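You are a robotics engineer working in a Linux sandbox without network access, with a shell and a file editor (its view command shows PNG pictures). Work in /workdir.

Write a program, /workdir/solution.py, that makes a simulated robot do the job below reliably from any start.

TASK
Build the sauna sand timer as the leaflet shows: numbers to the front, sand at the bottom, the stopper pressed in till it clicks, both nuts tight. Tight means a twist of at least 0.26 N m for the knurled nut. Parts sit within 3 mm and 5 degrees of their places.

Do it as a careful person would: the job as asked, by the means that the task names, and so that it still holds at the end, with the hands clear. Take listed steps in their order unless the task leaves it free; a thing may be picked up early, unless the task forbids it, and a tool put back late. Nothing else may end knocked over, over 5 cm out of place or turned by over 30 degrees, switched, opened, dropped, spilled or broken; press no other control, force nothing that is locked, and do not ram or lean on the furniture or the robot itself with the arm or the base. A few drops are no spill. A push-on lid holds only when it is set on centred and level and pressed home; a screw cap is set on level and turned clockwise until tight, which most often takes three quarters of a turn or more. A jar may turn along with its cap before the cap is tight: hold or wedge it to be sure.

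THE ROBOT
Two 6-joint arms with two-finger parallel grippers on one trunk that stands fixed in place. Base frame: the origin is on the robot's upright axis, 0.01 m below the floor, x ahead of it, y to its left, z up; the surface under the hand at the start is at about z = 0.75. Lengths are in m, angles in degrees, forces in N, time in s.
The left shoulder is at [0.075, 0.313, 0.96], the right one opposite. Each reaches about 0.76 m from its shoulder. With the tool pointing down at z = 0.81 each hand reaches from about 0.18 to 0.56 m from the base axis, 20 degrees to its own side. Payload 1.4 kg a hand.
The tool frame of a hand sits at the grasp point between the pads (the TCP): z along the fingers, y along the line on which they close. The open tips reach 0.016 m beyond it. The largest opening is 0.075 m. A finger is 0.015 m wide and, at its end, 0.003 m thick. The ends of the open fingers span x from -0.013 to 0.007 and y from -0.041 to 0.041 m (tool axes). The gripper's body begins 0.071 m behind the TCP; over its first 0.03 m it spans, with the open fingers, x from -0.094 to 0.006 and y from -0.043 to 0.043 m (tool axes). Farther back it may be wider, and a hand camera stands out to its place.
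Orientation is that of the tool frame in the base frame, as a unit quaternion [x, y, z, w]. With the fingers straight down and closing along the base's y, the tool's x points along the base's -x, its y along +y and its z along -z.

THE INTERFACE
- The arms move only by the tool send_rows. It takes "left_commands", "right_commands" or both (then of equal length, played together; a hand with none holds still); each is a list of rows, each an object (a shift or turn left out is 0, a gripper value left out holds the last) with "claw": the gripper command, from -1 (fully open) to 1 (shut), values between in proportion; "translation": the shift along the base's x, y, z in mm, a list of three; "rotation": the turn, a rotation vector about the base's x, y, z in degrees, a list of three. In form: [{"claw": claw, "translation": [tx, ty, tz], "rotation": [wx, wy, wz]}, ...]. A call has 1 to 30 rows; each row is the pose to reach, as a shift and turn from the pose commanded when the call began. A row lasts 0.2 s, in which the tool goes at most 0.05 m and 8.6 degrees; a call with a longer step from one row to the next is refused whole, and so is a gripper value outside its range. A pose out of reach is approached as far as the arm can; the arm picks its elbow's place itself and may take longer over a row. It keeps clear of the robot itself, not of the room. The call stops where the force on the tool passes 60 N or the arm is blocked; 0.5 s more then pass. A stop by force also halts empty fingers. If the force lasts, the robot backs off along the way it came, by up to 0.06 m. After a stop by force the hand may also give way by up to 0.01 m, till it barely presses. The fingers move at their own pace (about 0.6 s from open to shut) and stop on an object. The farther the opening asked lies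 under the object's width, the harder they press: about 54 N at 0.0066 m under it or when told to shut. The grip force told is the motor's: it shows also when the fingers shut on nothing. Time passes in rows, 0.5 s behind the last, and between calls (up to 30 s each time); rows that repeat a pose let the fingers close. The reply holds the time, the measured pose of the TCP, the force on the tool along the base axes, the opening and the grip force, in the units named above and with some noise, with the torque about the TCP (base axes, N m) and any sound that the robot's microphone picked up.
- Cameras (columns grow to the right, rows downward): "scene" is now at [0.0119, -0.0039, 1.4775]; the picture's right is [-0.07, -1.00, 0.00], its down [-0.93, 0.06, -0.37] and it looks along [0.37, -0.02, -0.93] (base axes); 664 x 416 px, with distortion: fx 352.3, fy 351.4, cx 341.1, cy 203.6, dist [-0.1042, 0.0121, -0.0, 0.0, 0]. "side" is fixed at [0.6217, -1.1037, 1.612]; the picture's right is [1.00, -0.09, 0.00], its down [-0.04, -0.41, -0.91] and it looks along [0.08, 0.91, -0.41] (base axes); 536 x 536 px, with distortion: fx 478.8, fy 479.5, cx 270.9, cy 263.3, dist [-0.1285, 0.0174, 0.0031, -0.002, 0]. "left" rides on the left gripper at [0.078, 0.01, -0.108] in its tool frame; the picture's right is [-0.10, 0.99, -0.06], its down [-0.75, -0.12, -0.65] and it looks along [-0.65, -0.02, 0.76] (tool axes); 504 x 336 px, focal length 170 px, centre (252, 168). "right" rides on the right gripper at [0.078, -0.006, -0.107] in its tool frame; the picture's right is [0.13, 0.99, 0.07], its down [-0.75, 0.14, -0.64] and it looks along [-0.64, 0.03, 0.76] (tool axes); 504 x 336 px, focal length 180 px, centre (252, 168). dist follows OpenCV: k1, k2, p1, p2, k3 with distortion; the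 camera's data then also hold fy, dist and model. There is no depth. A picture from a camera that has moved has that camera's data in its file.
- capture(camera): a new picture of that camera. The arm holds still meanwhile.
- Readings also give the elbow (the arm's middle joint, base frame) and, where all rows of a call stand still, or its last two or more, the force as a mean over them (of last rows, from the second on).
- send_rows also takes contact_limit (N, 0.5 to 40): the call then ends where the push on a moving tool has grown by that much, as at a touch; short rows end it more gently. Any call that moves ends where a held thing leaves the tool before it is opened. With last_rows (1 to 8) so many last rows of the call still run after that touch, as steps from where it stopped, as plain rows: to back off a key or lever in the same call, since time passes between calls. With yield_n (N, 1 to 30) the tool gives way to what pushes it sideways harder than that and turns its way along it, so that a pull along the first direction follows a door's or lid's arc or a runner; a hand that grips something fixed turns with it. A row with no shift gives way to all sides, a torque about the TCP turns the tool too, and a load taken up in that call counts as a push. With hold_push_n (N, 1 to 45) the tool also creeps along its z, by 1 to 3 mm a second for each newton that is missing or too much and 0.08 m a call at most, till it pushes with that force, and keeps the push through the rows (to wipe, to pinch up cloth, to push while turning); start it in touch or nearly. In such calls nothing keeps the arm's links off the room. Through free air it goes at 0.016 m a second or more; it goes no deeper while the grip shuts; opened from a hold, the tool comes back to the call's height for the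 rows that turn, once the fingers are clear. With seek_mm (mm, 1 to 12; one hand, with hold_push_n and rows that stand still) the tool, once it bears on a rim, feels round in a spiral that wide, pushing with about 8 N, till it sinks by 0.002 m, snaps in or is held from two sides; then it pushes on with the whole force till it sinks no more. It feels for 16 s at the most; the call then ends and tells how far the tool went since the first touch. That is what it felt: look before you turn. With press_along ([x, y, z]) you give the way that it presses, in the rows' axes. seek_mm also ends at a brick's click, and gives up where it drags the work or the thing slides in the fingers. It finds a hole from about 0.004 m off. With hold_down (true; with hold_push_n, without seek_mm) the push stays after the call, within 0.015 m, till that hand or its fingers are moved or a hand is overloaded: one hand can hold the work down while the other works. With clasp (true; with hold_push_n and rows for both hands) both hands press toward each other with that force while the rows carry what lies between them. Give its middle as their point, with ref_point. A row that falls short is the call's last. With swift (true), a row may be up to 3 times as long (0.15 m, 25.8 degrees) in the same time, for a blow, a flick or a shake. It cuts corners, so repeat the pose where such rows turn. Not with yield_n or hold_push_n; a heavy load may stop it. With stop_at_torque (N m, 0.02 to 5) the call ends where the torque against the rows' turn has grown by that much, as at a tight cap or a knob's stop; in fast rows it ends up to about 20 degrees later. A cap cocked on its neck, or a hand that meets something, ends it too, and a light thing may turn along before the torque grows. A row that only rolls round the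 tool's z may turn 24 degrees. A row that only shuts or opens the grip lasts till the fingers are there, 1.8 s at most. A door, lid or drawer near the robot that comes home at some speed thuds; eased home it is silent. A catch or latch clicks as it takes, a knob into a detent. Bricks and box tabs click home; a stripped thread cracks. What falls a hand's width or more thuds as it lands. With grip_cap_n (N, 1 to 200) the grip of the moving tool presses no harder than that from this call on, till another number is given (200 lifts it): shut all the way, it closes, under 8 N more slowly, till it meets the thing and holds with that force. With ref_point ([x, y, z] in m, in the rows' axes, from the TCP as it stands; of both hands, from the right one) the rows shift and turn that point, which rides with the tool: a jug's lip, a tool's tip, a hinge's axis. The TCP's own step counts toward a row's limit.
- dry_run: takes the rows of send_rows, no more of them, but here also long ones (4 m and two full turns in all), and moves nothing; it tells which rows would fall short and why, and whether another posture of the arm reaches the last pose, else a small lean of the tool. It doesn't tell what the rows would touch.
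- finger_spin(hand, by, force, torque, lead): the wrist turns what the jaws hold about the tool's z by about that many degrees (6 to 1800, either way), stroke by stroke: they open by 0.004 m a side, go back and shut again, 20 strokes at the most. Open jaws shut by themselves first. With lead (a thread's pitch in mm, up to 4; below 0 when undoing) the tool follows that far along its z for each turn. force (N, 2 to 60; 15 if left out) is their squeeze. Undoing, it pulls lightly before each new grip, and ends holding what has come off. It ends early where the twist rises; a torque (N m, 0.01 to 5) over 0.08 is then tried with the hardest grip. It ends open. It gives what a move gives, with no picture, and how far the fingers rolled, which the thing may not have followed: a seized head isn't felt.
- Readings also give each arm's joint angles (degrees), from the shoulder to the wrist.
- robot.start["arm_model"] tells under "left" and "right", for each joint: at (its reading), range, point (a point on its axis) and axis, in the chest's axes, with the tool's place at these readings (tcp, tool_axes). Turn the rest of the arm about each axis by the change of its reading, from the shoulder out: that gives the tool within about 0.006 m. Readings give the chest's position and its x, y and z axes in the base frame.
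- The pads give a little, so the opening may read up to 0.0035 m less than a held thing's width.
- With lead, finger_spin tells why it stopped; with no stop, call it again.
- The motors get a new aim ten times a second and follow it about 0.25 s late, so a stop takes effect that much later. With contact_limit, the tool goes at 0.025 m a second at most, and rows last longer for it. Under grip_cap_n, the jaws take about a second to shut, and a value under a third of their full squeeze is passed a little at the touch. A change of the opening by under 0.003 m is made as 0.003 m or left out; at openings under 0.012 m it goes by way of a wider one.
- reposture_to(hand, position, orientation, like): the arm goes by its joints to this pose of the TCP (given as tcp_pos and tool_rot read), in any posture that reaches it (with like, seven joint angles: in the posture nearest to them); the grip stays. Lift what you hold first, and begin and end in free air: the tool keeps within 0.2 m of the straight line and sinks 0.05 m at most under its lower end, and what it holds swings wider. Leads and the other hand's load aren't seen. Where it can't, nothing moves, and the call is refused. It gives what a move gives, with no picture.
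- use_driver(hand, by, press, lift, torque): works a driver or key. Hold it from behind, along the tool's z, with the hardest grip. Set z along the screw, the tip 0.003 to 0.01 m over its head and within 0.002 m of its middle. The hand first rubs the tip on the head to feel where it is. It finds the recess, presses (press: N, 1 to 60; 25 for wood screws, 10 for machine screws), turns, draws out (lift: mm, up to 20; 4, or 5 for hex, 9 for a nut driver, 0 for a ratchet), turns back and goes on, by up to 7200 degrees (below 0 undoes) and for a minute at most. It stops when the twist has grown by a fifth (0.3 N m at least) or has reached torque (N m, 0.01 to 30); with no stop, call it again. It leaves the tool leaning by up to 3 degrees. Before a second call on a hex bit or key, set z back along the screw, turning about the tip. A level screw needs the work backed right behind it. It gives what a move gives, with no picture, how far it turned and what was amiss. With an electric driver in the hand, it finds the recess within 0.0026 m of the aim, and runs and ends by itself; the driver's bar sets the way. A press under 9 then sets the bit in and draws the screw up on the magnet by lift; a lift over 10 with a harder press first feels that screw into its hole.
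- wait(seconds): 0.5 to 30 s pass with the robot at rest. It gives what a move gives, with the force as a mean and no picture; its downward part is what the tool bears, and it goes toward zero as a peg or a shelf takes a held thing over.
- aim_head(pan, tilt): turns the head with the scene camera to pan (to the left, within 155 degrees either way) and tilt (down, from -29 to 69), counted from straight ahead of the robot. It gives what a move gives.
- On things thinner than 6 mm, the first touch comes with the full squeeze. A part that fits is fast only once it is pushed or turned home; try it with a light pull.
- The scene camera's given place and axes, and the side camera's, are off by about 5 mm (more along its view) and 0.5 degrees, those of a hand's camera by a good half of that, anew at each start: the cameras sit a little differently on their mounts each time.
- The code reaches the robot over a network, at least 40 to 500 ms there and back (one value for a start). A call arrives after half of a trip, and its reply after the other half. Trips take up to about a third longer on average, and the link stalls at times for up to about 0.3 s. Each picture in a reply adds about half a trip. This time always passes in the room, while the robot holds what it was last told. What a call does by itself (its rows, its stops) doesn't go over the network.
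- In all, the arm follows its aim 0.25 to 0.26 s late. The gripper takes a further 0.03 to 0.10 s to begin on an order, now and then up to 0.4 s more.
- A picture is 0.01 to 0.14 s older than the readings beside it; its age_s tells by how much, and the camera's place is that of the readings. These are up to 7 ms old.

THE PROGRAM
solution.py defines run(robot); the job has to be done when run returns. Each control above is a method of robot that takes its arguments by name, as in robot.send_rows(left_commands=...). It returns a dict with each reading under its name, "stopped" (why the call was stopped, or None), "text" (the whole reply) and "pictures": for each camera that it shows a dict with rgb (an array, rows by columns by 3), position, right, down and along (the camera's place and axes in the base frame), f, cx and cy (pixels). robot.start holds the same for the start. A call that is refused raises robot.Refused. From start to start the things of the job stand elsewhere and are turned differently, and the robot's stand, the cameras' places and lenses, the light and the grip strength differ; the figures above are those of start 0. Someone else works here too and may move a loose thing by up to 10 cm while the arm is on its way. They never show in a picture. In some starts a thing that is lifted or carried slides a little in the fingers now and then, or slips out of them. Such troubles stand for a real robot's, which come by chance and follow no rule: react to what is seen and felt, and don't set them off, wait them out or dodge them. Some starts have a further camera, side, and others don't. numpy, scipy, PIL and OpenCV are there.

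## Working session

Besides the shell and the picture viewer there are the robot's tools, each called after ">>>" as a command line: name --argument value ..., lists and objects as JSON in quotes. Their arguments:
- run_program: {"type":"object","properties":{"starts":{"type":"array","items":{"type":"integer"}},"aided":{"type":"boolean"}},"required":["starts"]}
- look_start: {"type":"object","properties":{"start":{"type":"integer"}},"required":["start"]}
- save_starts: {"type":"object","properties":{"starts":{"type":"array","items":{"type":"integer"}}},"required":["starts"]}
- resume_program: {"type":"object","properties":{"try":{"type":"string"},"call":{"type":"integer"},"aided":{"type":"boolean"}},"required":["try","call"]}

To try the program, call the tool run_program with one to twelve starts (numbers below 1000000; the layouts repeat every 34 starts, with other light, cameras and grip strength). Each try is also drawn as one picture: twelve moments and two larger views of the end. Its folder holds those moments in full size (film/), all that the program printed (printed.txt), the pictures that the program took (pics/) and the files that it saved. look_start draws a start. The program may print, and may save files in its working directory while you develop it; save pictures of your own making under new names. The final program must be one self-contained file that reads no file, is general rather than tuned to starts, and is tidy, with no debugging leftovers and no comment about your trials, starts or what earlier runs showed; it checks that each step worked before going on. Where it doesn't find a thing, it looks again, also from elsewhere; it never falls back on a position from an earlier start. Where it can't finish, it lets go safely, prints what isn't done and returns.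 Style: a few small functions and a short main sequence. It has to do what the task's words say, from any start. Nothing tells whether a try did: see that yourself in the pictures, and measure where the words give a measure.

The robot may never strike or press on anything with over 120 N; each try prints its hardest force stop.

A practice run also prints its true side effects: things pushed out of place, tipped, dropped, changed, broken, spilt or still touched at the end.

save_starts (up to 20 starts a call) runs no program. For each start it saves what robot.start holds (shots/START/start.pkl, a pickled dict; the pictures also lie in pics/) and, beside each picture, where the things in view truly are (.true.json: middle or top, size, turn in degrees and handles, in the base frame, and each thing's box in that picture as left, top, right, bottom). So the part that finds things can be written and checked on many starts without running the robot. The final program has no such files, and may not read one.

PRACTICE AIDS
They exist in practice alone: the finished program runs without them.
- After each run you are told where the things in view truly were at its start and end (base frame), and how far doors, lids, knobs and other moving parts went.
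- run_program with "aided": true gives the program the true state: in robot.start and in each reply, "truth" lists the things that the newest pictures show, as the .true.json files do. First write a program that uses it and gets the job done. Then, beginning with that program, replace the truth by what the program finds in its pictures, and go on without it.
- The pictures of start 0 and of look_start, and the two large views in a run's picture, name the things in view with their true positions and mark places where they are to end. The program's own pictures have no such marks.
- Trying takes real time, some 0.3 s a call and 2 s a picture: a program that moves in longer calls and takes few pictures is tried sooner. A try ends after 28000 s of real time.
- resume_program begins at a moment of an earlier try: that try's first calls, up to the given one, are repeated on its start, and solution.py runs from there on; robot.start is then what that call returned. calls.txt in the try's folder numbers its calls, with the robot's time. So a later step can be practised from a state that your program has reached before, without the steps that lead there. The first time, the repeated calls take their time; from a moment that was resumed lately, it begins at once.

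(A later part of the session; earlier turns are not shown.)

```bash
cd /workdir; cat src/00_head.py src/65_rig.py
```

```text
"""Builds the sauna sand timer: scale, glass, spindles, crossbar, stopper, washers, nuts.

The arms' readings are some degrees off, so the program keeps a model of the kit and of
these errors, and fits it to the edges in every picture. Each part is looked at before it
is taken, in the hand above its place, and again after it is let go.
"""
import contextlib
import copy
import itertools
import re
from collections import namedtuple
from functools import cached_property
from operator import itemgetter

import cv2
import numpy as np
from scipy.spatial import ConvexHull, KDTree
from scipy.spatial.transform import Rotation

MM = 1e-3
DEG = np.pi / 180
UP = np.array([0.0, 0.0, 1.0])
HANDS = ("left", "right")
SIDE = {"left": 1, "right": -1}
OTHER = {"left": "right", "right": "left"}
score_of = itemgetter(0)


class Trouble(Exception):
    """A step did not work out."""


# ---------------------------------------------------------------- poses

def unit(v):
    return v / np.maximum(np.linalg.norm(v, axis=-1, keepdims=True), 1e-12)


def pose(at=(0, 0, 0), axes=None):
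    T = np.eye(4)
    T[:3, 3] = at
    if axes is not None:
        T[:3, :3] = axes
    return T


def turn(axis, angle):
    """The pose that turns about the x (0), y (1) or z (2) axis."""
    T = np.eye(4)
    i, j = (axis + 1) % 3, (axis + 2) % 3
    T[i, i] = T[j, j] = np.cos(angle)
    T[j, i] = np.sin(angle)
    T[i, j] = -T[j, i]
    return T


def inverse(T):
    return pose(-T[:3, :3].T @ T[:3, 3], T[:3, :3].T)


def carry(T, points):
    return np.asarray(points) @ T[:3, :3].T + T[:3, 3]


def lifted(T, height):
    return pose(UP * height) @ T


def from_step(step):
    return pose(step[:3], Rotation.from_rotvec(step[3:]).as_matrix())


def to_step(T):
    return np.append(T[:3, 3], Rotation.from_matrix(T[:3, :3]).as_rotvec())


def turn_between(A, B):
    """The rotation vector, in the outer frame, that takes A's axes to B's."""
    return Rotation.from_matrix(B[:3, :3] @ A[:3, :3].T).as_rotvec()


def between(A, B, share):
    axes = Rotation.from_rotvec(turn_between(A, B) * share).as_matrix() @ A[:3, :3]
    return pose(A[:3, 3] + share * (B[:3, 3] - A[:3, 3]), axes)


def eased(count):
    """Shares of a way that begins and ends slowly."""
    return (1 - np.cos(np.linspace(0, np.pi, count + 1)[1:])) / 2


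def swung(T, point, angle):
    """The pose turned clockwise about the upright through a point."""
    return pose(point) @ turn(2, -angle) @ pose(-point) @ T


def heading(T):
    return np.arctan2(T[1, 0], T[0, 0])


def tool_pose(at, yaw, pitch):
    """A tool that points along the yaw and `pitch` below level, its fingers side by side."""
    return pose(at) @ turn(2, yaw) @ turn(1, np.pi / 2 + pitch)


# ---------------------------------------------------------------- moving and looking

EMPTY = 0.0015
STIFFNESS = np.array([80, 78, 80, 14, 10, 10])
FRICTION = np.array([0.22, 0.7, 0.62, 0.7, 0.45, 0.4]) * DEG
SWERVE = np.array([-0.7, -0.3, 0, 0, -1.5, -1.5]) * DEG
# Row by row: the share of a hop's height and of its swerve that is left.
HOP = ((1, 1), (1, 1), (1, 0.55), (0.95, 0.22), (0.7, 0.05), (0.47, 0), (0.3, 0), (0.16, 0), (0.06, 0), (0, 0), (0, 0))
HOP_HEIGHT = 0.012
PARKED = {hand: tool_pose((0.3, 0.53 * SIDE[hand], 1.0), 30 * SIDE[hand] * DEG, 70 * DEG) for hand in HANDS}


def line(A, B, step):
    """Poses from A to B, without A, a step or four degrees apart."""
    length = max(np.linalg.norm((B - A)[:3, 3]) / step, np.linalg.norm(turn_between(A, B)) / (4 * DEG))
    return [between(A, B, share) for share in np.linspace(0, 1, int(length) + 2)[1:]]


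class Rig:
    """The robot together with the model. All poses are true ones, not the readings."""

    def __init__(self, robot):
        self.robot, self.model, self.told = robot, Model(), {}
        self.parked, self.trim = set(), dict.fromkeys(HANDS, 0)
        self.grasp = self.taken_from = None
        self.holds_firmly = self.heard_click = self.after_mishap = False
        self.take_in(robot.start)
        self.aim = dict(self.told)

    def take_in(self, reply):
        self.reply = reply
        self.heard_click |= bool(re.search("heard:.*(snap|click)", reply["text"]))
        for hand in HANDS:
            axes = Rotation.from_quat(reply[hand + "_tool_rot"]).as_matrix()
            self.told[hand] = pose(reply[hand + "_tcp_pos"], axes)
            self.model.read(hand, self.told[hand], reply[hand + "_gripper_width"])

    def call(self, control, **arguments):
        try:
            self.take_in(control(**arguments))
        except self.robot.Refused as refusal:
            raise Trouble(f"a move was refused: {refusal}") from refusal

    def force(self, hand):
        return np.array(self.reply[hand + "_ft_force"])

    def twist(self, hand, name):
        """The torque with which a part resists being turned clockwise."""
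        lever = (self.model.where(hand) - self.model.where(name))[:3, 3]
        return self.reply[hand + "_ft_torque"][2] + np.cross(lever, self.force(hand))[2]

    def leaning(self, hand, joints, tip):
        """How far each joint has to be told to go on for a point of the hand to press straight down with 1 N."""
        T, points, axes = arm_frames(hand, joints + self.model.joint_errors(hand))
        return -np.cross(axes, (T @ tip)[:3, 3] - points) @ self.model.root_error(hand)[2, :3] / STIFFNESS

    def load(self, hand):
        """The part in a hand and its pose there, if any."""
        return next(((n, self.model.values[n]) for n in KIT if self.model.parents.get(n) == hand), None)

    def picture(self, camera):
        picture = Picture(camera, self.robot.capture(camera=camera)["pictures"][camera])
        if camera in HANDS and camera + " lens" not in self.model.values:
            self.model.put(camera + " lens", inverse(self.told[camera]) @ picture.told_pose,
                           doubt(2.5, 3.5, 0.35, 0.35), camera)
        return picture

    def look(self, *cameras, unsure=()):
        self.take_in(self.robot.wait(seconds=0.5))
        pictures = [self.picture(camera) for camera in cameras]
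        for picture in pictures:
            align(self.model, picture, unsure)
        return pictures

    def send(self, hand, aims, claw=None, **options):
        """Sends poses as rows, with more rows between those that lie too far apart."""
        poses = []
        for A, B in zip([self.aim[hand]] + aims, aims):
            count = int(max(np.linalg.norm((B - A)[:3, 3]) / 0.048, np.linalg.norm(turn_between(A, B)) / (8.2 * DEG)))
            poses += [between(A, B, share) for share in np.linspace(0, 1, count + 2)[1:]]
        poses = [pose(T[:3, 3].round(4), T[:3, :3]) for T in poses]
        for first in range(0, len(poses), 20):
            chunk, start = poses[first:first + 20], self.aim[hand]
            rows = [{"translation": ((T - start)[:3, 3] / MM).tolist(),
                     "rotation": (turn_between(start, T) / DEG).tolist(),
                     **({} if claw is None else {"claw": claw})} for T in chunk]
            self.call(self.robot.send_rows, **{hand + "_commands": rows}, **options)
            self.aim[hand] = chunk[-1]
            if self.reply["stopped"]:
                self.aim[hand] = self.told[hand]
                raise Trouble(self.reply["stopped"])
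            if "out of reach" in self.reply["text"]:
                self.stay(hand)
                raise Trouble(f"the {hand} hand fell short")

    def stay(self, hand):
        """Tells a hand to be where it is, so that rows count from a known pose again."""
        self.aim[hand] = self.told[hand]
        self.call(self.robot.reposture_to, hand=hand, position=self.reply[hand + "_tcp_pos"],
                  orientation=self.reply[hand + "_tool_rot"], like=self.reply[hand + "_joint angles"])

    def drive(self, hand, path, **options):
        self.parked.discard(hand)
        self.send(hand, [arm_frames(hand, joints)[0] for joints in path], **options)

    def reaches(self, hand, T):
        joints, spare = self.model.joints_for(hand, T)
        return spare > 0.002 and np.minimum(joints - JOINT_LOW, JOINT_HIGH - joints).min() > 1.5 * DEG

    def follow(self, hand, poses, **options):
        if not all(self.reaches(hand, T) for T in poses):
            raise Trouble(f"the {hand} hand can't reach there")
        self.drive(hand, [self.model.joints_for(hand, T)[0] for T in poses], **options)

    def guide(self, hand, poses, push, **options):
        """Leads the hand through poses in spite of its friction, while it presses straight down by some newtons."""
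        path = np.array([self.model.joints_for(hand, T)[0] for T in poses])
        path += FRICTION * np.tanh(np.diff(path, axis=0, prepend=path[:1]) / (0.2 * DEG))
        self.follow(hand, [self.model.hand_at(hand, q + push * self.leaning(hand, q, PINCH)) for q in path], **options)

    def command(self, hand):
        """Where the hand would be if it had no friction and touched nothing."""
        return self.model.hand_at(hand, joint_angles(hand, self.aim[hand])[0])

    def lag(self, hand):
        return (self.model.where(hand) - self.command(hand))[2, 3]

    def slide(self, hand, T, step=0.01):
        self.follow(hand, line(self.command(hand), T, step))

    def rise(self, hand, height):
        """Goes straight up by so much, or as far as the arm reaches."""
        way = line(self.command(hand), lifted(self.model.where(hand), height), 0.005)
        self.follow(hand, list(itertools.takewhile(lambda T: self.reaches(hand, T), way)))

    def nudge(self, hand, shift):
        start, shares = self.command(hand), np.linspace(0, 1, 2 + int(np.sqrt(np.linalg.norm(shift) / (0.7 * MM))))
        self.follow(hand, [pose(shift * np.sin(share * np.pi / 2)) @ start for share in shares[1:]])

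    def hop(self, hand, T):
        """Comes down on a pose with each joint from a set side, so that friction stops it by a known amount short."""
        model = self.model
        model.backlash[hand] = np.sign(SWERVE) * BACKLASH
        low, high = (model.joints_for(hand, lifted(T, height))[0] for height in (0, HOP_HEIGHT))
        friction = np.sign(high - low + SWERVE) * FRICTION
        end = low - friction + self.trim[hand]
        path = [end + height * (high - low) + swerve * (SWERVE + 2.3 * friction) for height, swerve in HOP]
        if model.where(hand)[2, 3] < T[2, 3] + HOP_HEIGHT / 2:
            path.insert(0, model.joints[hand] + (high - low) / 2 + friction)
        self.follow(hand, [model.hand_at(hand, joints) for joints in path])
        model.backlash[hand] = np.sign(SWERVE) * BACKLASH

    def settle(self, hand, tip, goal, within):
        """Brings a frame that rides with the hand to a pose in free air, and learns how far off the joints stop."""
        model, T = self.model, goal @ inverse(tip)
        for leeway in np.linspace(1, 2.2, 7):
            self.hop(hand, T)
            gain = 0.6 if np.any(self.trim[hand]) else 0.9
            self.trim[hand] = self.trim[hand] + gain * (model.joints_for(hand, T)[0] - model.joints[hand])
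            miss = (model.where(hand) @ tip - goal)[:3, 3]
            say('   settle', miss / MM, turn_between(T, model.where(hand)) / DEG, self.trim[hand] / DEG)
            if np.all(np.abs(miss) < within * leeway):
                return
            if np.abs(self.trim[hand]).max() > 3 * DEG:
                break
        raise Trouble(f"the {hand} hand is held back")

    def travel(self, hand, T):
        path = Room(self.model, hand).way_to(T, self.load(hand))
        if not path:
            raise Trouble(f"the {hand} hand has no clear way")
        self.trim[hand] = 0
        self.drive(hand, path)

    def park(self, *hands):
        for hand in hands:
            if hand not in self.parked:
                self.travel(hand, PARKED[hand])
                self.parked.add(hand)

    def open(self, hand, opening):
        if abs(opening - self.model.opening[hand]) > 3 * MM:
            self.send(hand, [self.told[hand]], claw=max(-1.0, 1 - 2 * opening / FULL_OPENING))

    def shut(self, hand, squeeze):
        self.send(hand, [self.told[hand]], claw=1.0, grip_cap_n=squeeze)
```

```bash
cd /workdir; cat src/70_survey.py src/75_plan.py
```

```text
# ---------------------------------------------------------------- the first look round

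# Where on the board the kit keeps each part (mm), and how far from there to look first.
HOMES = {
    "glass": ((*GLASS_HOLDER, 2), 10), "scale": ((*SCALE_HOLDER, 1), 45), "crossbar": ((245, 97, 8), 45),
    "washer 1": ((*WASHER_PEGS[0], 8), 10), "washer 2": ((*WASHER_PEGS[1], 8), 10),
    "spindle 1": ((*SPINDLE_PEGS[1], 0), 45), "spindle 2": ((*SPINDLE_PEGS[0], 0), 45),
    "stopper": ((140, -40, 0), 80), "nut 1": ((260, -85, 0), 110), "nut 2": ((260, -85, 0), 110),
}


def find_board(rig):
    """Finds the board and the base with the head camera, and leaves the head turned to them."""
    for pan, tilt in ((5, 55), (25, 50), (-20, 50), (5, 40)):
        rig.take_in(rig.robot.aim_head(pan=pan, tilt=tilt))
        model, picture = rig.model.copy(), rig.picture("scene")
        ahead = turn(2, pan * DEG) @ pose((0.47, 0, 0.752)) @ turn(2, -np.pi / 2)
        model.put("board", ahead, doubt(80, 8, 0, 10))
        model.put("base", pose(np.array((*JIG, 0)) * MM * model.size), doubt(1.5, 0, 0, 0.5), "board")
        find_mat(model, picture)
        if is_seen(model, [picture], "base"):
            align(model, picture)
            rig.model.adopt(model)
            return picture
    raise Trouble("the kit is nowhere to be seen")


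def calibrate(rig, hand):
    """Learns how a hand and its camera really sit, from a few views of the board."""
    model = rig.model
    for index, (x, y, z, yaw, pitch) in enumerate(((200, -60, 230, 25, 70), (130, -30, 190, 55, 50),
                                                   (240, 0, 180, -5, 60))):
        view = tool_pose(np.array((-x * SIDE[hand], y, z)) * MM, (90 - yaw * SIDE[hand]) * DEG, pitch * DEG)
        rig.travel(hand, model.where("board") @ view)
        picture = rig.picture(hand)
        if index == 0:
            fingers = [name for name in FINGERS if name.startswith(hand)]
            model.fit([picture], fingers, step=model.search([picture], fingers))
            find_mat(model, picture)
        align(model, picture)


def survey(rig):
    for hand in HANDS:
        rig.drive(hand, route(rig.model, hand, PARKED[hand], PARKED[hand][2, 3]))
        rig.parked.add(hand)
    picture = find_board(rig)
    for name, (home, within) in HOMES.items():
        near = np.array(home) * MM * rig.model.size
        if not locate(rig.model, [picture], name, near, within * MM):
            rig.model.put(name, pose(near), doubt(2, 0.5, 0.5, 2), "board")
    for hand in ("right", "left"):
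        calibrate(rig, hand)


# ---------------------------------------------------------------- choosing grips and views

# place: the part's foot in the base's frame (mm); rim: the height at which it meets its hole or rod;
# slack: how far above its place it is let go; squeeze: N.
Part = namedtuple("Part", "place rim slack squeeze")
PARTS = {
    "scale": Part((*SLOT, 8), BASE_TOP, 0, 35),
    "glass": Part((*SEAT, 8), BASE_TOP, 0, 20),
    "spindle 1": Part((*RODS[1], 20), ROD_TOP, 1, 25),
    "spindle 2": Part((*RODS[0], 20), ROD_TOP, 1, 25),
    "crossbar": Part((*SEAT, 120), ROD_TOP, 0.5, 40),
    "stopper": Part((*SEAT, 127), 134, 2, 25),
    "washer 1": Part((*RODS[0], 134), ROD_TOP, 5.5, 20),
    "washer 2": Part((*RODS[1], 134), ROD_TOP, 5.5, 20),
    "nut 1": Part((*RODS[0], 138.3), ROD_TOP, 8, 25),
    "nut 2": Part((*RODS[1], 138.3), ROD_TOP, 8, 25),
}

# How a part can be pinched: where (mm ahead, aside and up, as the hand comes), its width there, how the hand
# may be pitched (the middle one is the best) and is turned and canted (degrees), and whether it bears a push.
Hold = namedtuple("Hold", "point width pitches yaw cant firm", defaults=(0, 0, True))
ANY, STEEP = range(10, 91, 8), range(42, 91, 6)
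HOLDS = {
    "scale": [Hold((0, 0, 97), 50, ANY, yaw) for yaw in (90, 270)]
             + [Hold((-8, 0, 90), 5, ANY, yaw) for yaw in (0, 180)],
    "glass": [Hold((0, 0, z), 26, ANY) for z in (100, 108, 88)],
    "spindle": [Hold((0, 0, z), 21, ANY) for z in (84, 50)],
    "crossbar": [Hold((x, 0, 11.3), 44, STEEP) for x in (0, -25, 25)]
                + [Hold((x, -1.2 * side, 10.8), 46, STEEP, 0, 18 * side) for x in (0, -50) for side in (1, -1)]
                + [Hold((-2, -17.8 * side, 8.3), 16, (82, 90, 98), 0, 38 * side, False) for side in (1, -1)],
    "stopper": [Hold((0, 0, 18.5), 34, STEEP)],
    "washer": [Hold((0, 0, z), 24, STEEP) for z in (7, 10)],
    "nut": [Hold((0, 0, 12), 26, STEEP)],
}
# For a part that lies on its side: how far above its middle and where along it (mm), its width, and the hand's turns.
LYING_HOLDS = {"scale": (7.5, (53, 90), 50, (90, 270)), "glass": (4, (25,), 26, (0,)), "spindle": (4, (50,), 21, (0,)),
               "stopper": (4, (13,), 34, (0,)), "nut": (4, (7,), 26, (0,))}
FIRST_TURN = 45 * DEG
NUT_OPENING = 0.046
FREE_MAT = [(x, y, 0) for x, y in zip(np.linspace(-0.15, 0.15, 7), itertools.cycle((-0.06, -0.09)))]
STAND_OFF = 0.025
SWEEP = 0.006
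# A canted hand meets the mat so much sooner than the crossbar in it.
CANT_DROP = 0.007

# A hand's pose in the part's frame, how well it does (from 0 to 1), and whether it bears a push.
Grip = namedtuple("Grip", "score hand width pose firm")


def place_of(model, name, height=0.0):
    return model.where("base") @ pose(np.array(PARTS[name].place) * MM * model.size + height * UP)


def rim_height(model, name):
    """How far above its place the part meets its hole or rod."""
    return (PARTS[name].rim - PARTS[name].place[2]) * MM * model.size


def way_in(model, name):
    """Where the part is let go, and where it is held for a first look before it goes in."""
    offset = (0, -0.015, 0.03) if PARTS[name].rim == BASE_TOP else (0, 0, 0.02)
    return [place_of(model, name, PARTS[name].slack * MM) @ turn(2, -FIRST_TURN * (kind(name) == "nut")),
            place_of(model, name, rim_height(model, name)) @ pose(offset)]


def way_down(at, short=0.0):
    return [lifted(at, short), lifted(at, 0.05)]


def spins_of(name):
    """The turns about its foot that leave a part as good as before."""
    return [turn(2, yaw * DEG) for yaw in range(0, 360, {"scale": 360, "crossbar": 180}.get(name, 15))]


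def easiest(room, grips, way, width):
    """The score of the grip that best reaches both ends of a way, and that grip."""
    model, hand, (low, high) = room.model, room.hand, way

    def comfort(grip):
        first = ease(model, hand, low @ grip)
        if first < 0:
            return first
        lean = abs(model.joints_for(hand, low @ grip)[0][4] - np.pi / 2)
        return min(first, ease(model, hand, high @ grip)) * (1 - 0.1 * lean)

    best = (0.0, None)
    for bound, grip in sorted(((comfort(grip), grip) for grip in grips), key=score_of, reverse=True):
        if bound <= best[0]:
            break
        if room.gap(low @ grip, width + SWEEP) > 0.3 * MM:
            gap = min(room.best_opening(lifted(low, height) @ grip, width)[0] for height in (0.007, 0.02))
            best = max(best, (bound * min(1, gap / 0.007), grip), key=score_of)
    return best


def is_lying(model, name):
    return model.where(name)[2, 2] < 0.7 and kind(name) in LYING_HOLDS


def holds_of(model, name):
    if not is_lying(model, name):
        return HOLDS[kind(name)]
    above, alongs, width, yaws = LYING_HOLDS[kind(name)]
    return HOLDS[kind(name)] + [Hold((above * side, 0, z), width, 90 + 90 * side + np.arange(-40, 41, 10), yaw, 0, False)
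                                for z in alongs for yaw in yaws for side in (-1, 1)]


def grips_at(model, name, way):
    """For either hand and each hold, the best grip on the part if it stood at the low end of a way."""
    holds, model, grips = holds_of(model, name), model.copy(), []
    model.put(name, way[0], np.zeros(6))
    for room in (Room(model, hand, ignore=HANDS) for hand in HANDS):
        for order, hold in enumerate(holds):
            point, width = np.array(hold.point) * MM * model.size, hold.width * MM * model.size
            for pitch in hold.pitches:
                T = turn(2, hold.yaw * DEG) @ pose(point) @ turn(0, hold.cant * DEG) @ turn(1, (90 + pitch) * DEG)
                score, T = easiest(room, [spin @ T @ inverse(PINCH) for spin in spins_of(name)], way, width)
                liking = 1 - 0.03 * order - 0.3 * abs(pitch - np.mean(hold.pitches)) / np.ptp(hold.pitches)
                grips.append(Grip(score * liking, room.hand, width, T, hold.firm))
    return grips


def placing_grips(model, name):
    return [grip._replace(score=grip.score * grip.firm) for grip in grips_at(model, name, way_in(model, name))]


def best_of_both(taking, leaving):
    """The grip that does best both for taking a part and for leaving it."""
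    scores = np.minimum([grip.score for grip in taking], [grip.score for grip in leaving])
    return taking[scores.argmax()]._replace(score=scores.max())


def resting_spots(model, name):
    """Free spots where the part can be left for a while. The scale topples unless it leans on a spindle."""
    board, spots = model.where("board"), []
    if name == "scale":
        spots += [(post, model.where(post) @ turn(2, yaw * DEG) @ pose((0, 0.027 * side * model.size, 0.3 * MM))
                   @ turn(0, 6 * side * DEG)) for post in ("spindle 1", "spindle 2") if model.where(post)[2, 2] > 0.99
                  for yaw in range(0, 360, 30) for side in (1, -1)]
    else:
        spots += [(None, board @ pose(at) @ turn(2, yaw * DEG))
                  for at in FREE_MAT for yaw in range(0, 360 // len(spins_of(name)), 30)]
    if name == "crossbar":
        on_rails = board @ pose(np.append(np.mean(RAILS, 0), 8) * MM * model.size)
        spots += [("board", on_rails @ turn(2, yaw * DEG)) for yaw in range(-40, 41, 10)]
    if is_lying(model, name):
        spots += [(None, board @ pose(at) @ turn(2, yaw * DEG) @ on_its_side(name) @ turn(2, face * DEG))
                  for at in FREE_MAT for yaw in (-120, -90, 90, 120) for face in (0, 180)[:1 + (name == "scale")]]
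    rooms = {prop: Room(model, "left", ignore=(*HANDS, name, prop)) for prop in dict(spots)}
    return [at for prop, at in spots if rooms[prop].tree.query(carry(at, KIT[name].cloud))[0].min() > 0.008]


def stopovers(model, name):
    """For each resting spot: how well the part gets on from there, its pose, and the grips that can leave it there."""
    spots, last = resting_spots(model, name), placing_grips(model, name)
    taking = [grips_at(model, name, way_down(at)) for at in spots]
    leaving = [grips_at(model, name, way_down(at, CANT_DROP)) for at in spots] if name == "crossbar" else taking
    direct = [best_of_both(grips, last).score for grips in taking]
    return [(max(score, *(0.3 * min(s, best_of_both(grips, g).score) for s, g in zip(direct, leaving))), at, left)
            for score, at, grips, left in zip(direct, spots, taking, leaving)]


def choose_grip(model, name):
    """A grip that takes the part to its place, or else to a spot where it can be gripped anew."""
    first = grips_at(model, name, way_down(model.where(name)))
    options = [best_of_both(first, placing_grips(model, name))]
    if options[0].score < 0.25:
        for onward, _, grips in stopovers(model, name):
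            grip = best_of_both(first, grips)
            options.append(grip._replace(score=0.35 * min(grip.score, onward)))
    grip = max(options, key=score_of)
    if grip.score <= 0:
        raise Trouble(f"no hand can take the {name} to its place")
    say('grip', name, grip.hand, grip.score, options[0].score, grip.width / MM, np.arcsin(-grip.pose[2, 2]) / DEG)
    return grip


def best_spin(model, name, way):
    """How well the held part can be left at the low end of a way, and how it is best turned for that."""
    hand, held = model.parents[name], model.values[name]
    score, grip = easiest(Room(model, hand, ignore=HANDS), [spin @ inverse(held) for spin in spins_of(name)],
                          [lifted(way[0], 0.002), way[1]], model.opening[hand])
    return score, grip @ held if score else None


def choose_stopover(model, name, last_resort):
    options = [(0.0, last_resort)]
    for onward, at, _ in stopovers(model, name):
        score, spin = best_spin(model, name, way_down(at, CANT_DROP * (name == "crossbar")))
        if score:
            options.append((min(score, onward) + 0.05 * (score + onward), at @ spin))
    return max(options, key=score_of)[1]


def steepest_pose(model, point):
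    """The hand whose shut fingers can point down on a point most steeply, and its pose."""
    rooms, spot = [Room(model, hand, ignore=HANDS) for hand in HANDS], pose(point)
    for pitch in range(74, 10, -4):
        poses = [tool_pose((0, 0, 0), yaw * DEG, pitch * DEG) @ inverse(FINGERTIP) for yaw in range(-90, 91, 5)]
        score, T, hand = max(((*easiest(room, poses, [lifted(spot, 0.004), lifted(spot, 0.02)], 0), room.hand)
                              for room in rooms), key=score_of)
        if score > 0.5:
            return hand, spot @ T
    raise Trouble("no hand reaches there")


def prodding_pose(model, way):
    """A hand, and the pose from the scale's place in which its shut fingers touch the back (1) or the front (-1)."""
    place, options = place_of(model, "scale"), []
    for hand, side in SIDE.items():
        room = Room(model, hand, ignore=(*HANDS, "scale"))
        for height, yaw, pitch in itertools.product((55, 75, 90), range(18, 103, 6), (0, 15, 30, 45)):
            T = tool_pose(np.array((-19 * side, 0, height)) * MM * model.size, (90 - yaw * side) * DEG, pitch * DEG)
            T = T @ turn(2, -side * np.pi / 2 if way > 0 else 0) @ pose((0, 0, -0.014))
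            x, y, z = carry(T, FINGER_CLOUD).T / model.size
            T = pose((0, way * (2.5 * MM - min(way * y[(np.abs(x) < 0.026) & (z < 0.106)])) * model.size, 0)) @ T
            touch, ready = place @ T, place @ pose((0, way * STAND_OFF, 0)) @ T
            score = min(ease(model, hand, touch), ease(model, hand, ready))
            if score > 0:
                options.append((min(score, 0.2 + room.gap(touch, 0) / 0.008, room.gap(ready, 0) / 0.015), hand, T))
    score, hand, T = max(options, key=score_of, default=(0, None, None))
    if score <= 0:
        raise Trouble("no finger reaches the scale")
    say('prod', score, hand, T[:3, 2], T[:3, 3] / MM)
    return hand, T


def view_pose(model, hand, targets, along, works=()):
    """A pose from which the hand's camera sees the targets along a line, clear of the other hand's work."""
    room, model, worker = Room(model, hand), model.copy(), OTHER[hand]
    for T in works:
        room.add_hand(T, model.opening[worker] + max(PLAYS))
        model.joints[worker] = model.joints_for(worker, T)[0]
    focus, lens, views = np.mean(targets, 0), model.values[hand + " lens"][:3, 3], []
    distances = [d for d in (0.14, 0.17, 0.21, 0.27, 0.35) if d > 2.2 * np.linalg.norm(targets - focus, axis=1).max()]
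    for yaw, slope, distance, aside, above in itertools.product(
            range(-100, 101, 15), (12, 32, 52), distances, (-33, 0, 33), (5, 22)):
        sight = tool_pose(focus, yaw * DEG, slope * DEG)[:3, 2]
        eye = focus - distance * sight
        T = tool_pose(eye, (yaw + aside) * DEG, (slope + 40 - above) * DEG) @ pose(-lens)
        views.append((abs(unit(along) @ sight) / distance, eye, T))
    best = (0.0, None)
    for bound, eye, T in sorted(views, key=score_of, reverse=True):
        if bound <= best[0]:
            break
        if ease(model, hand, T) > 0.2 and room.gap(T, model.opening[hand]) > 0.025:
            model.joints[hand] = model.joints_for(hand, T)[0]
            score = bound * np.mean(~model.hidden(eye, targets, ignore=KIT)) ** 2
            if score > best[0] and room.way_to(T):
                best = (score, T)
    return best


def longest_stroke(model, name):
    """The hand that can turn a nut farthest in one go, and its poses from the nut's foot, clockwise."""
    place, strokes = pose(place_of(model, name)[:3, 3]), []
    for hand, pitch in itertools.product(HANDS, range(82, 10, -8)):
        room = Room(model, hand, ignore=(*HANDS, name))
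        poses = [tool_pose(UP * 0.0115, yaw * DEG, pitch * DEG) @ inverse(PINCH) for yaw in range(180, -181, -8)]
        for free, run in itertools.groupby(poses, key=lambda T: ease(model, hand, lifted(place, 0.02) @ T) > 0.3
                                           and room.gap(place @ T, NUT_OPENING) > 0.003):
            run = list(run)
            strokes.append((free * (len(run) - 1) * np.sqrt(pitch), hand, run))
    score, hand, stroke = max(strokes, key=score_of)
    if not score:
        raise Trouble(f"no hand can turn {name}")
    return hand, stroke
```

```bash
cd /workdir; cat src/80_steps.py
```

```text
# ---------------------------------------------------------------- taking parts

SLIP = np.array([4 * MM, 0.5 * MM, 4 * MM, 3 * DEG, 8 * DEG, 2 * DEG])
GRASP_DOUBT = np.array([1 * MM, 0.7 * MM, 1 * MM, 0.7 * DEG, 1.0 * DEG, 0.7 * DEG])
DIP = 3 * MM
GOLDEN_ANGLE = 137.5 * DEG
TOUCH, STEADYING, PULL = 2.0, 3.0, 3.7
NUDGED = doubt(0.5, 0, 0, 0.4)
SETTLING = doubt(1, 5, 2, 1)
PRINTED = 0.065
MAT_REGIONS = np.array([(x, y, 0) for x in (-0.26, 0, 0.26) for y in (-0.11, 0.09)])


def follow_shift(model, pictures, name, doubts):
    """Follows a part that shows clearly better a little off where it is thought to be. Says if it did."""
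    trial = refit(model, pictures, name, doubts)
    before, after = (edge_lengths(m, pictures, name)[0] for m in (model, trial))
    say('sight', name, sighting(model, pictures, name), sighting(trial, pictures, name), before, after)
    shifted = after > 1.15 * before + 1 and is_seen(trial, pictures, name)
    if shifted:
        say('SHIFTED', name, (trial.values[name] - model.values[name])[:3, 3] / MM, turn_between(model.values[name], trial.values[name]) / DEG)
        model.adopt(trial)
    return shifted


def confirm(rig, pictures, name, doubts):
    """Says if the part is about where it is thought to be."""
    follow_shift(rig.model, pictures, name, doubts)
    return is_seen(rig.model, pictures, name)


def on_mat(model, name):
    """The point of the board under a part."""
    return model.where(name, "board")[:3, 3] * (1, 1, 0)


def bring_camera(rig, targets, along):
    """Brings a hand's camera to where it sees some points along a line. Gives that hand."""
    score, T, hand = max(((*view_pose(rig.model, hand, targets, along), hand) for hand in HANDS), key=score_of)
    if not score:
        raise Trouble("no camera gets close enough")
    rig.travel(hand, T)
    return hand


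def come_close(rig, name, along):
    return bring_camera(rig, carry(rig.model.where(name), KIT[name].corners * rig.model.size), along)


def search_for(rig, name, overview):
    """Looks for a part from either side: where it was last, and then all over the mat."""
    model, last = rig.model, on_mat(rig.model, name)
    for near in (last, *sorted(MAT_REGIONS, key=lambda region: np.linalg.norm(region - last))):
        pictures, targets = [overview], carry(model.where("board"), near + grid(0.081, 0.081, 0.04))
        for side in (1, -1):
            with contextlib.suppress(Trouble):
                pictures += rig.look(bring_camera(rig, targets, np.array((0.6, side, -1.3))), unsure=[name])
                pictures[-1].over_board = inverse(model.where("board")) @ model.camera_frame(pictures[-1])[0]
            rig.park(*HANDS)
        if locate(model, pictures, name, near, 0.18):
            return
    raise Trouble(f"the {name} is nowhere to be seen")


def take_stock(rig, wanted):
    """Looks over the mat with the hands out of the way, and searches for loose parts that have left their spots."""
    model = rig.model
    rig.park(*HANDS)
    pictures = rig.look("scene")
    for name in PARTS:
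        if name == wanted and (rig.after_mishap or is_gone(model, pictures, name)):
            search_for(rig, name, *pictures)
        elif model.parents[name] == "board" and is_gone(model, pictures, name):
            say('missing', name, sighting(model, pictures, name))
            locate(model, pictures, name, on_mat(model, name), 0.12)
    rig.after_mishap = False


def print_on_scale(model, picture):
    """Which face of the scale shows (1 for the front), how clear its print is, and how much whiter its top than its foot."""
    T = inverse(model.camera_frame(picture)[0]) @ model.where("scale")
    side = -np.sign(inverse(T)[1, 3])
    face = (grid(21, 50, 1)[:, [0, 2, 1]] + (0, -2.5 * side, 53)).reshape(101, 43, 3) * MM * model.size
    _, blue, shade = sample(picture.tint, picture.project(carry(T, face))).transpose(2, 0, 1)
    marks = cv2.morphologyEx(shade[21:78], cv2.MORPH_BLACKHAT, np.ones((11, 1)))
    return side, np.percentile(marks, 90), np.median(blue[-7:]) - np.median(blue[:7])


def read_scale(rig):
    """Looks at a face of the scale from close by, to tell its front from its back and its top from its foot."""
    model = rig.model
    pictures = rig.look(come_close(rig, "scale", model.where("scale")[:3, 1]))
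    if not confirm(rig, pictures, "scale", doubt(5, 0.5, 2, 8)):
        raise Trouble("the scale is no longer there")
    side, marks, whiter = print_on_scale(model, *pictures)
    say('marks', side, marks, whiter)
    if (marks > PRINTED) != (side > 0):
        model.turn_round("scale", 2)
    if marks > PRINTED and whiter < -0.12:
        model.turn_round("scale", 1)


def look_in_hand(rig, name, cameras):
    """Sees how the held part lies in the fingers. Pictures of it much alike must not add up, so each look starts afresh."""
    model, hand = rig.model, rig.model.parents[name]
    pictures = rig.look(*cameras, unsure=[name])
    if model.opening[hand] < EMPTY:
        raise Trouble(f"the {name} has slipped out")
    step = np.zeros(len(model.spread))
    step[model.slots[name]] = to_step(inverse(rig.grasp) @ model.values[name])
    model.put(name, rig.grasp, np.zeros(6), hand)
    model.unsettle(name, GRASP_DOUBT)
    model.fit(pictures, [name], step=step)
    say('held', (model.values[name] - rig.grasp)[:3, 3] / MM, turn_between(rig.grasp, model.values[name]) / DEG, 'at', (inverse(place_of(model, name)) @ model.where(name))[:3, 3] / MM)
    if follow_shift(model, pictures, name, SLIP) or is_gone(model, pictures, name) and follow_shift(
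            model, pictures, name, 3 * SLIP):
        rig.grasp = model.values[name]
    elif is_gone(model, pictures, name):
        rig.holds_firmly = False


def clear_height(model, hand, T):
    """How far above T even shut fingers would be well clear of everything."""
    room, tips = Room(model, hand, ignore=HANDS), carry(T, FINGER_CLOUD)
    return next((h for h in np.arange(0.02, 0.12, 0.005) if room.tree.query(tips + h * UP)[0].min() > 0.018), 0.12)


def squared_up(held):
    """A wall that is pinched aslant swings square with the pads."""
    across = held[:3, 1] * np.sign(held[1, 1])
    return PINCH @ pose(axes=Rotation.align_vectors([(0, 1, 0)], [across])[0].as_matrix()) @ inverse(PINCH) @ held


def take(rig, name):
    model, grip = rig.model, choose_grip(rig.model, name)
    hand = grip.hand

    def goal(height):
        return lifted(model.where(name) @ grip.pose, height)

    def open_for(height):
        rig.open(hand, Room(model, hand).best_opening(goal(height), grip.width)[1])

    rig.park(OTHER[hand])
    open_for(0.008)
    rig.travel(hand, goal(clear_height(model, hand, goal(0))))
    for height in (0.008, 0):
        if not confirm(rig, rig.look(hand), name, doubt(5, 0.5, 0.5, 3)):
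            raise Trouble(f"the {name} is no longer there")
        open_for(height)
        rig.settle(hand, PINCH, goal(height) @ PINCH, 1.3 * MM + height / 2)
    rig.shut(hand, PARTS[name].squeeze)
    say('width', grip.width / MM, model.opening[hand] / MM, rig.reply[hand + '_finger_force'])
    if model.opening[hand] < EMPTY or abs(model.opening[hand] + 1 * MM - grip.width) > 4 * MM:
        raise Trouble(f"the fingers missed the {name}")
    rig.taken_from = model.where(name)
    model.hang(name, hand)
    if name == "crossbar" and not grip.firm:
        model.values[name] = squared_up(model.values[name])
    rig.grasp, rig.holds_firmly = model.values[name], grip.firm
    rig.rise(hand, 0.04)
    look_in_hand(rig, name, [hand])


# ---------------------------------------------------------------- putting parts down

def watch(rig, name, poses):
    """Brings the free hand's camera beside the held part's poses, if it can. Gives the cameras to look with."""
    model, hand = rig.model, rig.model.parents[name]
    works = [at @ inverse(model.values[name]) for at in poses]
    targets = carry(poses[-1], np.vstack([circle(12, z, sides=6) for z in (-8, 2, 8)]) * MM)
    along = np.cross(UP, (poses[-1] - works[-1] @ model.values[hand + " lens"])[:3, 3])
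    score, T = view_pose(model, OTHER[hand], targets, along, works)
    say('view', score)
    if score:
        with contextlib.suppress(Trouble):
            rig.travel(OTHER[hand], T)
            return [hand, OTHER[hand]]
    rig.park(OTHER[hand])
    return [hand]


def lower(rig, name, goal):
    """Lowers the held part toward a pose, in steps that grow, till it meets something. Gives the height that is left."""
    model, hand, held_back, stride = rig.model, rig.model.parents[name], 0, 3 * MM
    miss = (model.where(name) - goal)[:3, 3]
    while miss[2] > 1.2 * MM and held_back < (2 if rig.force(hand)[2] > TOUCH else 9) * MM:
        drop = min(stride, max(2 * MM, miss[2]))
        rig.nudge(hand, -np.append(0.5 * miss[:2] * (drop > 10 * MM), drop))
        last, miss = miss, (model.where(name) - goal)[:3, 3]
        short = miss[2] - last[2] + drop
        held_back, stride = (0, min(3 * stride, 0.027)) if short < 0.4 * drop else (held_back + short, 3 * MM)
        say('   lower', miss / MM, rig.lag(hand) / MM, rig.force(hand))
    return miss[2]


def slides_home(rig, name, spin):
    """Lowers the held part, and eases it aside where it catches deep inside. Says if it got to its place."""
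    model, hand, slack = rig.model, rig.model.parents[name], PARTS[name].slack * MM
    goal, depth = place_of(model, name, slack) @ spin, rim_height(model, name) - slack
    for angle in np.arange(8) * GOLDEN_ANGLE:
        left = lower(rig, name, goal)
        if left < 2 * MM or left > depth - 7 * MM:
            return left < 2 * MM
        say('STUCK', left / MM, rig.force(hand))
        aside = pose(4 * MM * turn(2, angle)[:3, 0])
        rig.slide(hand, aside @ lifted(goal, left + SAG) @ inverse(model.values[name]), 4 * MM)
    rig.slide(hand, lifted(goal, depth + 2 * SAG) @ inverse(model.values[name]), 5 * MM)
    return False


def start_thread(rig, name):
    """Turns the held nut a little on its rod. Says if it then holds against a light pull."""
    model, hand = rig.model, rig.model.parents[name]
    start, foot = model.where(hand), model.where(name)[:3, 3]
    turns = (swung(start, foot, FIRST_TURN * share) for share in eased(14))
    rig.guide(hand, [start, *itertools.takewhile(lambda T: ease(model, hand, T) > 0, turns)], STEADYING)
    rest = model.where(hand)
    say('turned', (inverse(place_of(model, name)) @ model.where(name))[:3, 3] / MM, rig.force(hand))
    for pull in np.arange(3, 8):
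        rig.guide(hand, [rest] * 2, -pull)
        say('pull', pull, (model.where(hand) - rest)[:3, 3] / MM, rig.force(hand))
        if rig.force(hand)[2] < -PULL:
            break
        if (model.where(hand) - rest)[2, 3] > 0.004:
            return False
    rig.guide(hand, [rest] * 2, 0)
    return True


def goes_in(rig, name, spin, offset):
    """Brings the held part down once, a little off its place. Says if it went all the way in."""
    model, hand, rim = rig.model, rig.model.parents[name], rim_height(rig.model, name)
    dip = 1.5 * MM if kind(name) == "nut" else DIP
    aim = pose(offset) @ place_of(model, name, rim - dip) @ spin
    rig.hop(hand, aim @ inverse(model.values[name]))
    say('tap', offset / MM, (model.where(name) - aim)[:3, 3] / MM + offset / MM, turn_between(aim, model.where(name)) / DEG, rig.force(hand))
    if kind(name) == "nut":
        return start_thread(rig, name)
    rests_on_rim = (model.where(name) - aim)[2, 3] > 0.65 * DIP and rig.force(hand)[2] > TOUCH
    return not rests_on_rim and slides_home(rig, name, spin)


def feel_in(rig, name, spin, cameras):
    """Looks at the held part just above its place, and tries spots ever farther round it till it goes in."""
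    model, hand, rim = rig.model, rig.model.parents[name], rim_height(rig.model, name)
    angles = itertools.count(0, GOLDEN_ANGLE)

    def look_at(height):
        rig.settle(hand, model.values[name], place_of(model, name, rim + height) @ spin, height / 2)
        look_in_hand(rig, name, cameras)
        if not rig.holds_firmly:
            raise Trouble(f"the {name} has turned in the fingers")

    look_at(0.01)
    for spread, height in np.array([(0.55, 4.5), (0.55, 8), (0.7, 6), (0.85, 10), (1.0, 5)]) * MM:
        look_at(height)
        for count in range(6):
            if goes_in(rig, name, spin, spread * np.sqrt(count) * turn(2, next(angles))[:3, 0]):
                return
        model.loosen("base", NUDGED)
    rig.holds_firmly = False
    raise Trouble(f"the {name} doesn't go in")


def let_go(rig, name):
    model, hand = rig.model, rig.model.parents[name]
    model.hang(name, "board")
    room, width = Room(model, hand), model.opening[hand]
    rig.open(hand, room.best_opening(model.where(hand), width)[1])
    rig.rise(hand, clear_height(model, hand, model.where(hand)) + SAG)


def set_down(rig, name):
    """Leaves the held part on the mat."""
    model, hand, at = rig.model, rig.model.parents[name], choose_stopover(rig.model, name, rig.taken_from)
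    spot = inverse(model.where("board")) @ at
    say('spot', spot[:3, 3] / MM, heading(spot) / DEG, spot[:3, 2])
    rig.park(OTHER[hand])
    rig.travel(hand, lifted(at, 0.03) @ inverse(model.values[name]))
    room, T = Room(model, hand), at @ inverse(model.values[name])
    short = sum(room.gap(lifted(T, height), model.opening[hand] + SWEEP) < 0 for height in np.arange(0, CANT_DROP, MM)) * MM
    for height in (0.01, 0):
        look_in_hand(rig, name, [hand])
        rig.settle(hand, model.values[name], lifted(model.where("board") @ spot, short + height), 2 * MM + height / 4)
    let_go(rig, name)
    model.put(name, spot, np.zeros(6), "board")
    model.unsettle(name, resting_doubt(name))
    if not confirm(rig, rig.look(hand), name, doubt(4, 0.2, 0.2, 4)):
        raise Trouble(f"the {name} did not stay standing")
    say('rests', model.values[name][:3, 3] / MM, model.values[name][:2, 2] / DEG)


def insert(rig, name, spin):
    """Puts the held part in its place, lets go, and sees that it stays there."""
    model, hand, rim = rig.model, rig.model.parents[name], rim_height(rig.model, name)
    rig.park(OTHER[hand])
    rig.travel(hand, way_in(model, name)[1] @ spin @ inverse(model.values[name]))
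    cameras = watch(rig, name, [way_in(model, name)[0] @ spin, place_of(model, name, rim) @ spin])
    feel_in(rig, name, spin, cameras)
    let_go(rig, name)
    place = inverse(model.where("base")) @ place_of(model, name, rim if kind(name) == "nut" else 0) @ spin
    model.put(name, place, doubt(0.5, 1.5, 0.7, 0.3), "base")
    model.loosen("base", NUDGED)
    seen = (confirm(rig, rig.look(*cameras), name, SETTLING)
            or confirm(rig, rig.look(come_close(rig, name, model.where("base")[:3, 1])), name, SETTLING))
    say('placed', seen, model.values[name][:3, 3] / MM / model.size, model.values[name][:2, 2] / DEG, 'base', model.values['base'][:3, 3] / MM)
    if not seen or np.linalg.norm((model.values[name] - place)[:3, 3]) > 0.007:
        model.hang(name, "board")
        raise Trouble(f"the {name} is not in its place")


def mount(rig, name):
    """Puts a part in its place, by way of the mat if one grip won't do."""
    model = rig.model
    for _ in range(5):
        if model.parents[name] == "base":
            return
        if model.parents[name] == "board":
            take_stock(rig, name)
            if name == "scale":
                read_scale(rig)
            take(rig, name)
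        score, spin = best_spin(model, name, way_in(model, name))
        say('spin', score)
        if score > 0.05 and rig.holds_firmly:
            insert(rig, name, spin)
        else:
            set_down(rig, name)
    raise Trouble(f"no grip brings the {name} to its place")
```

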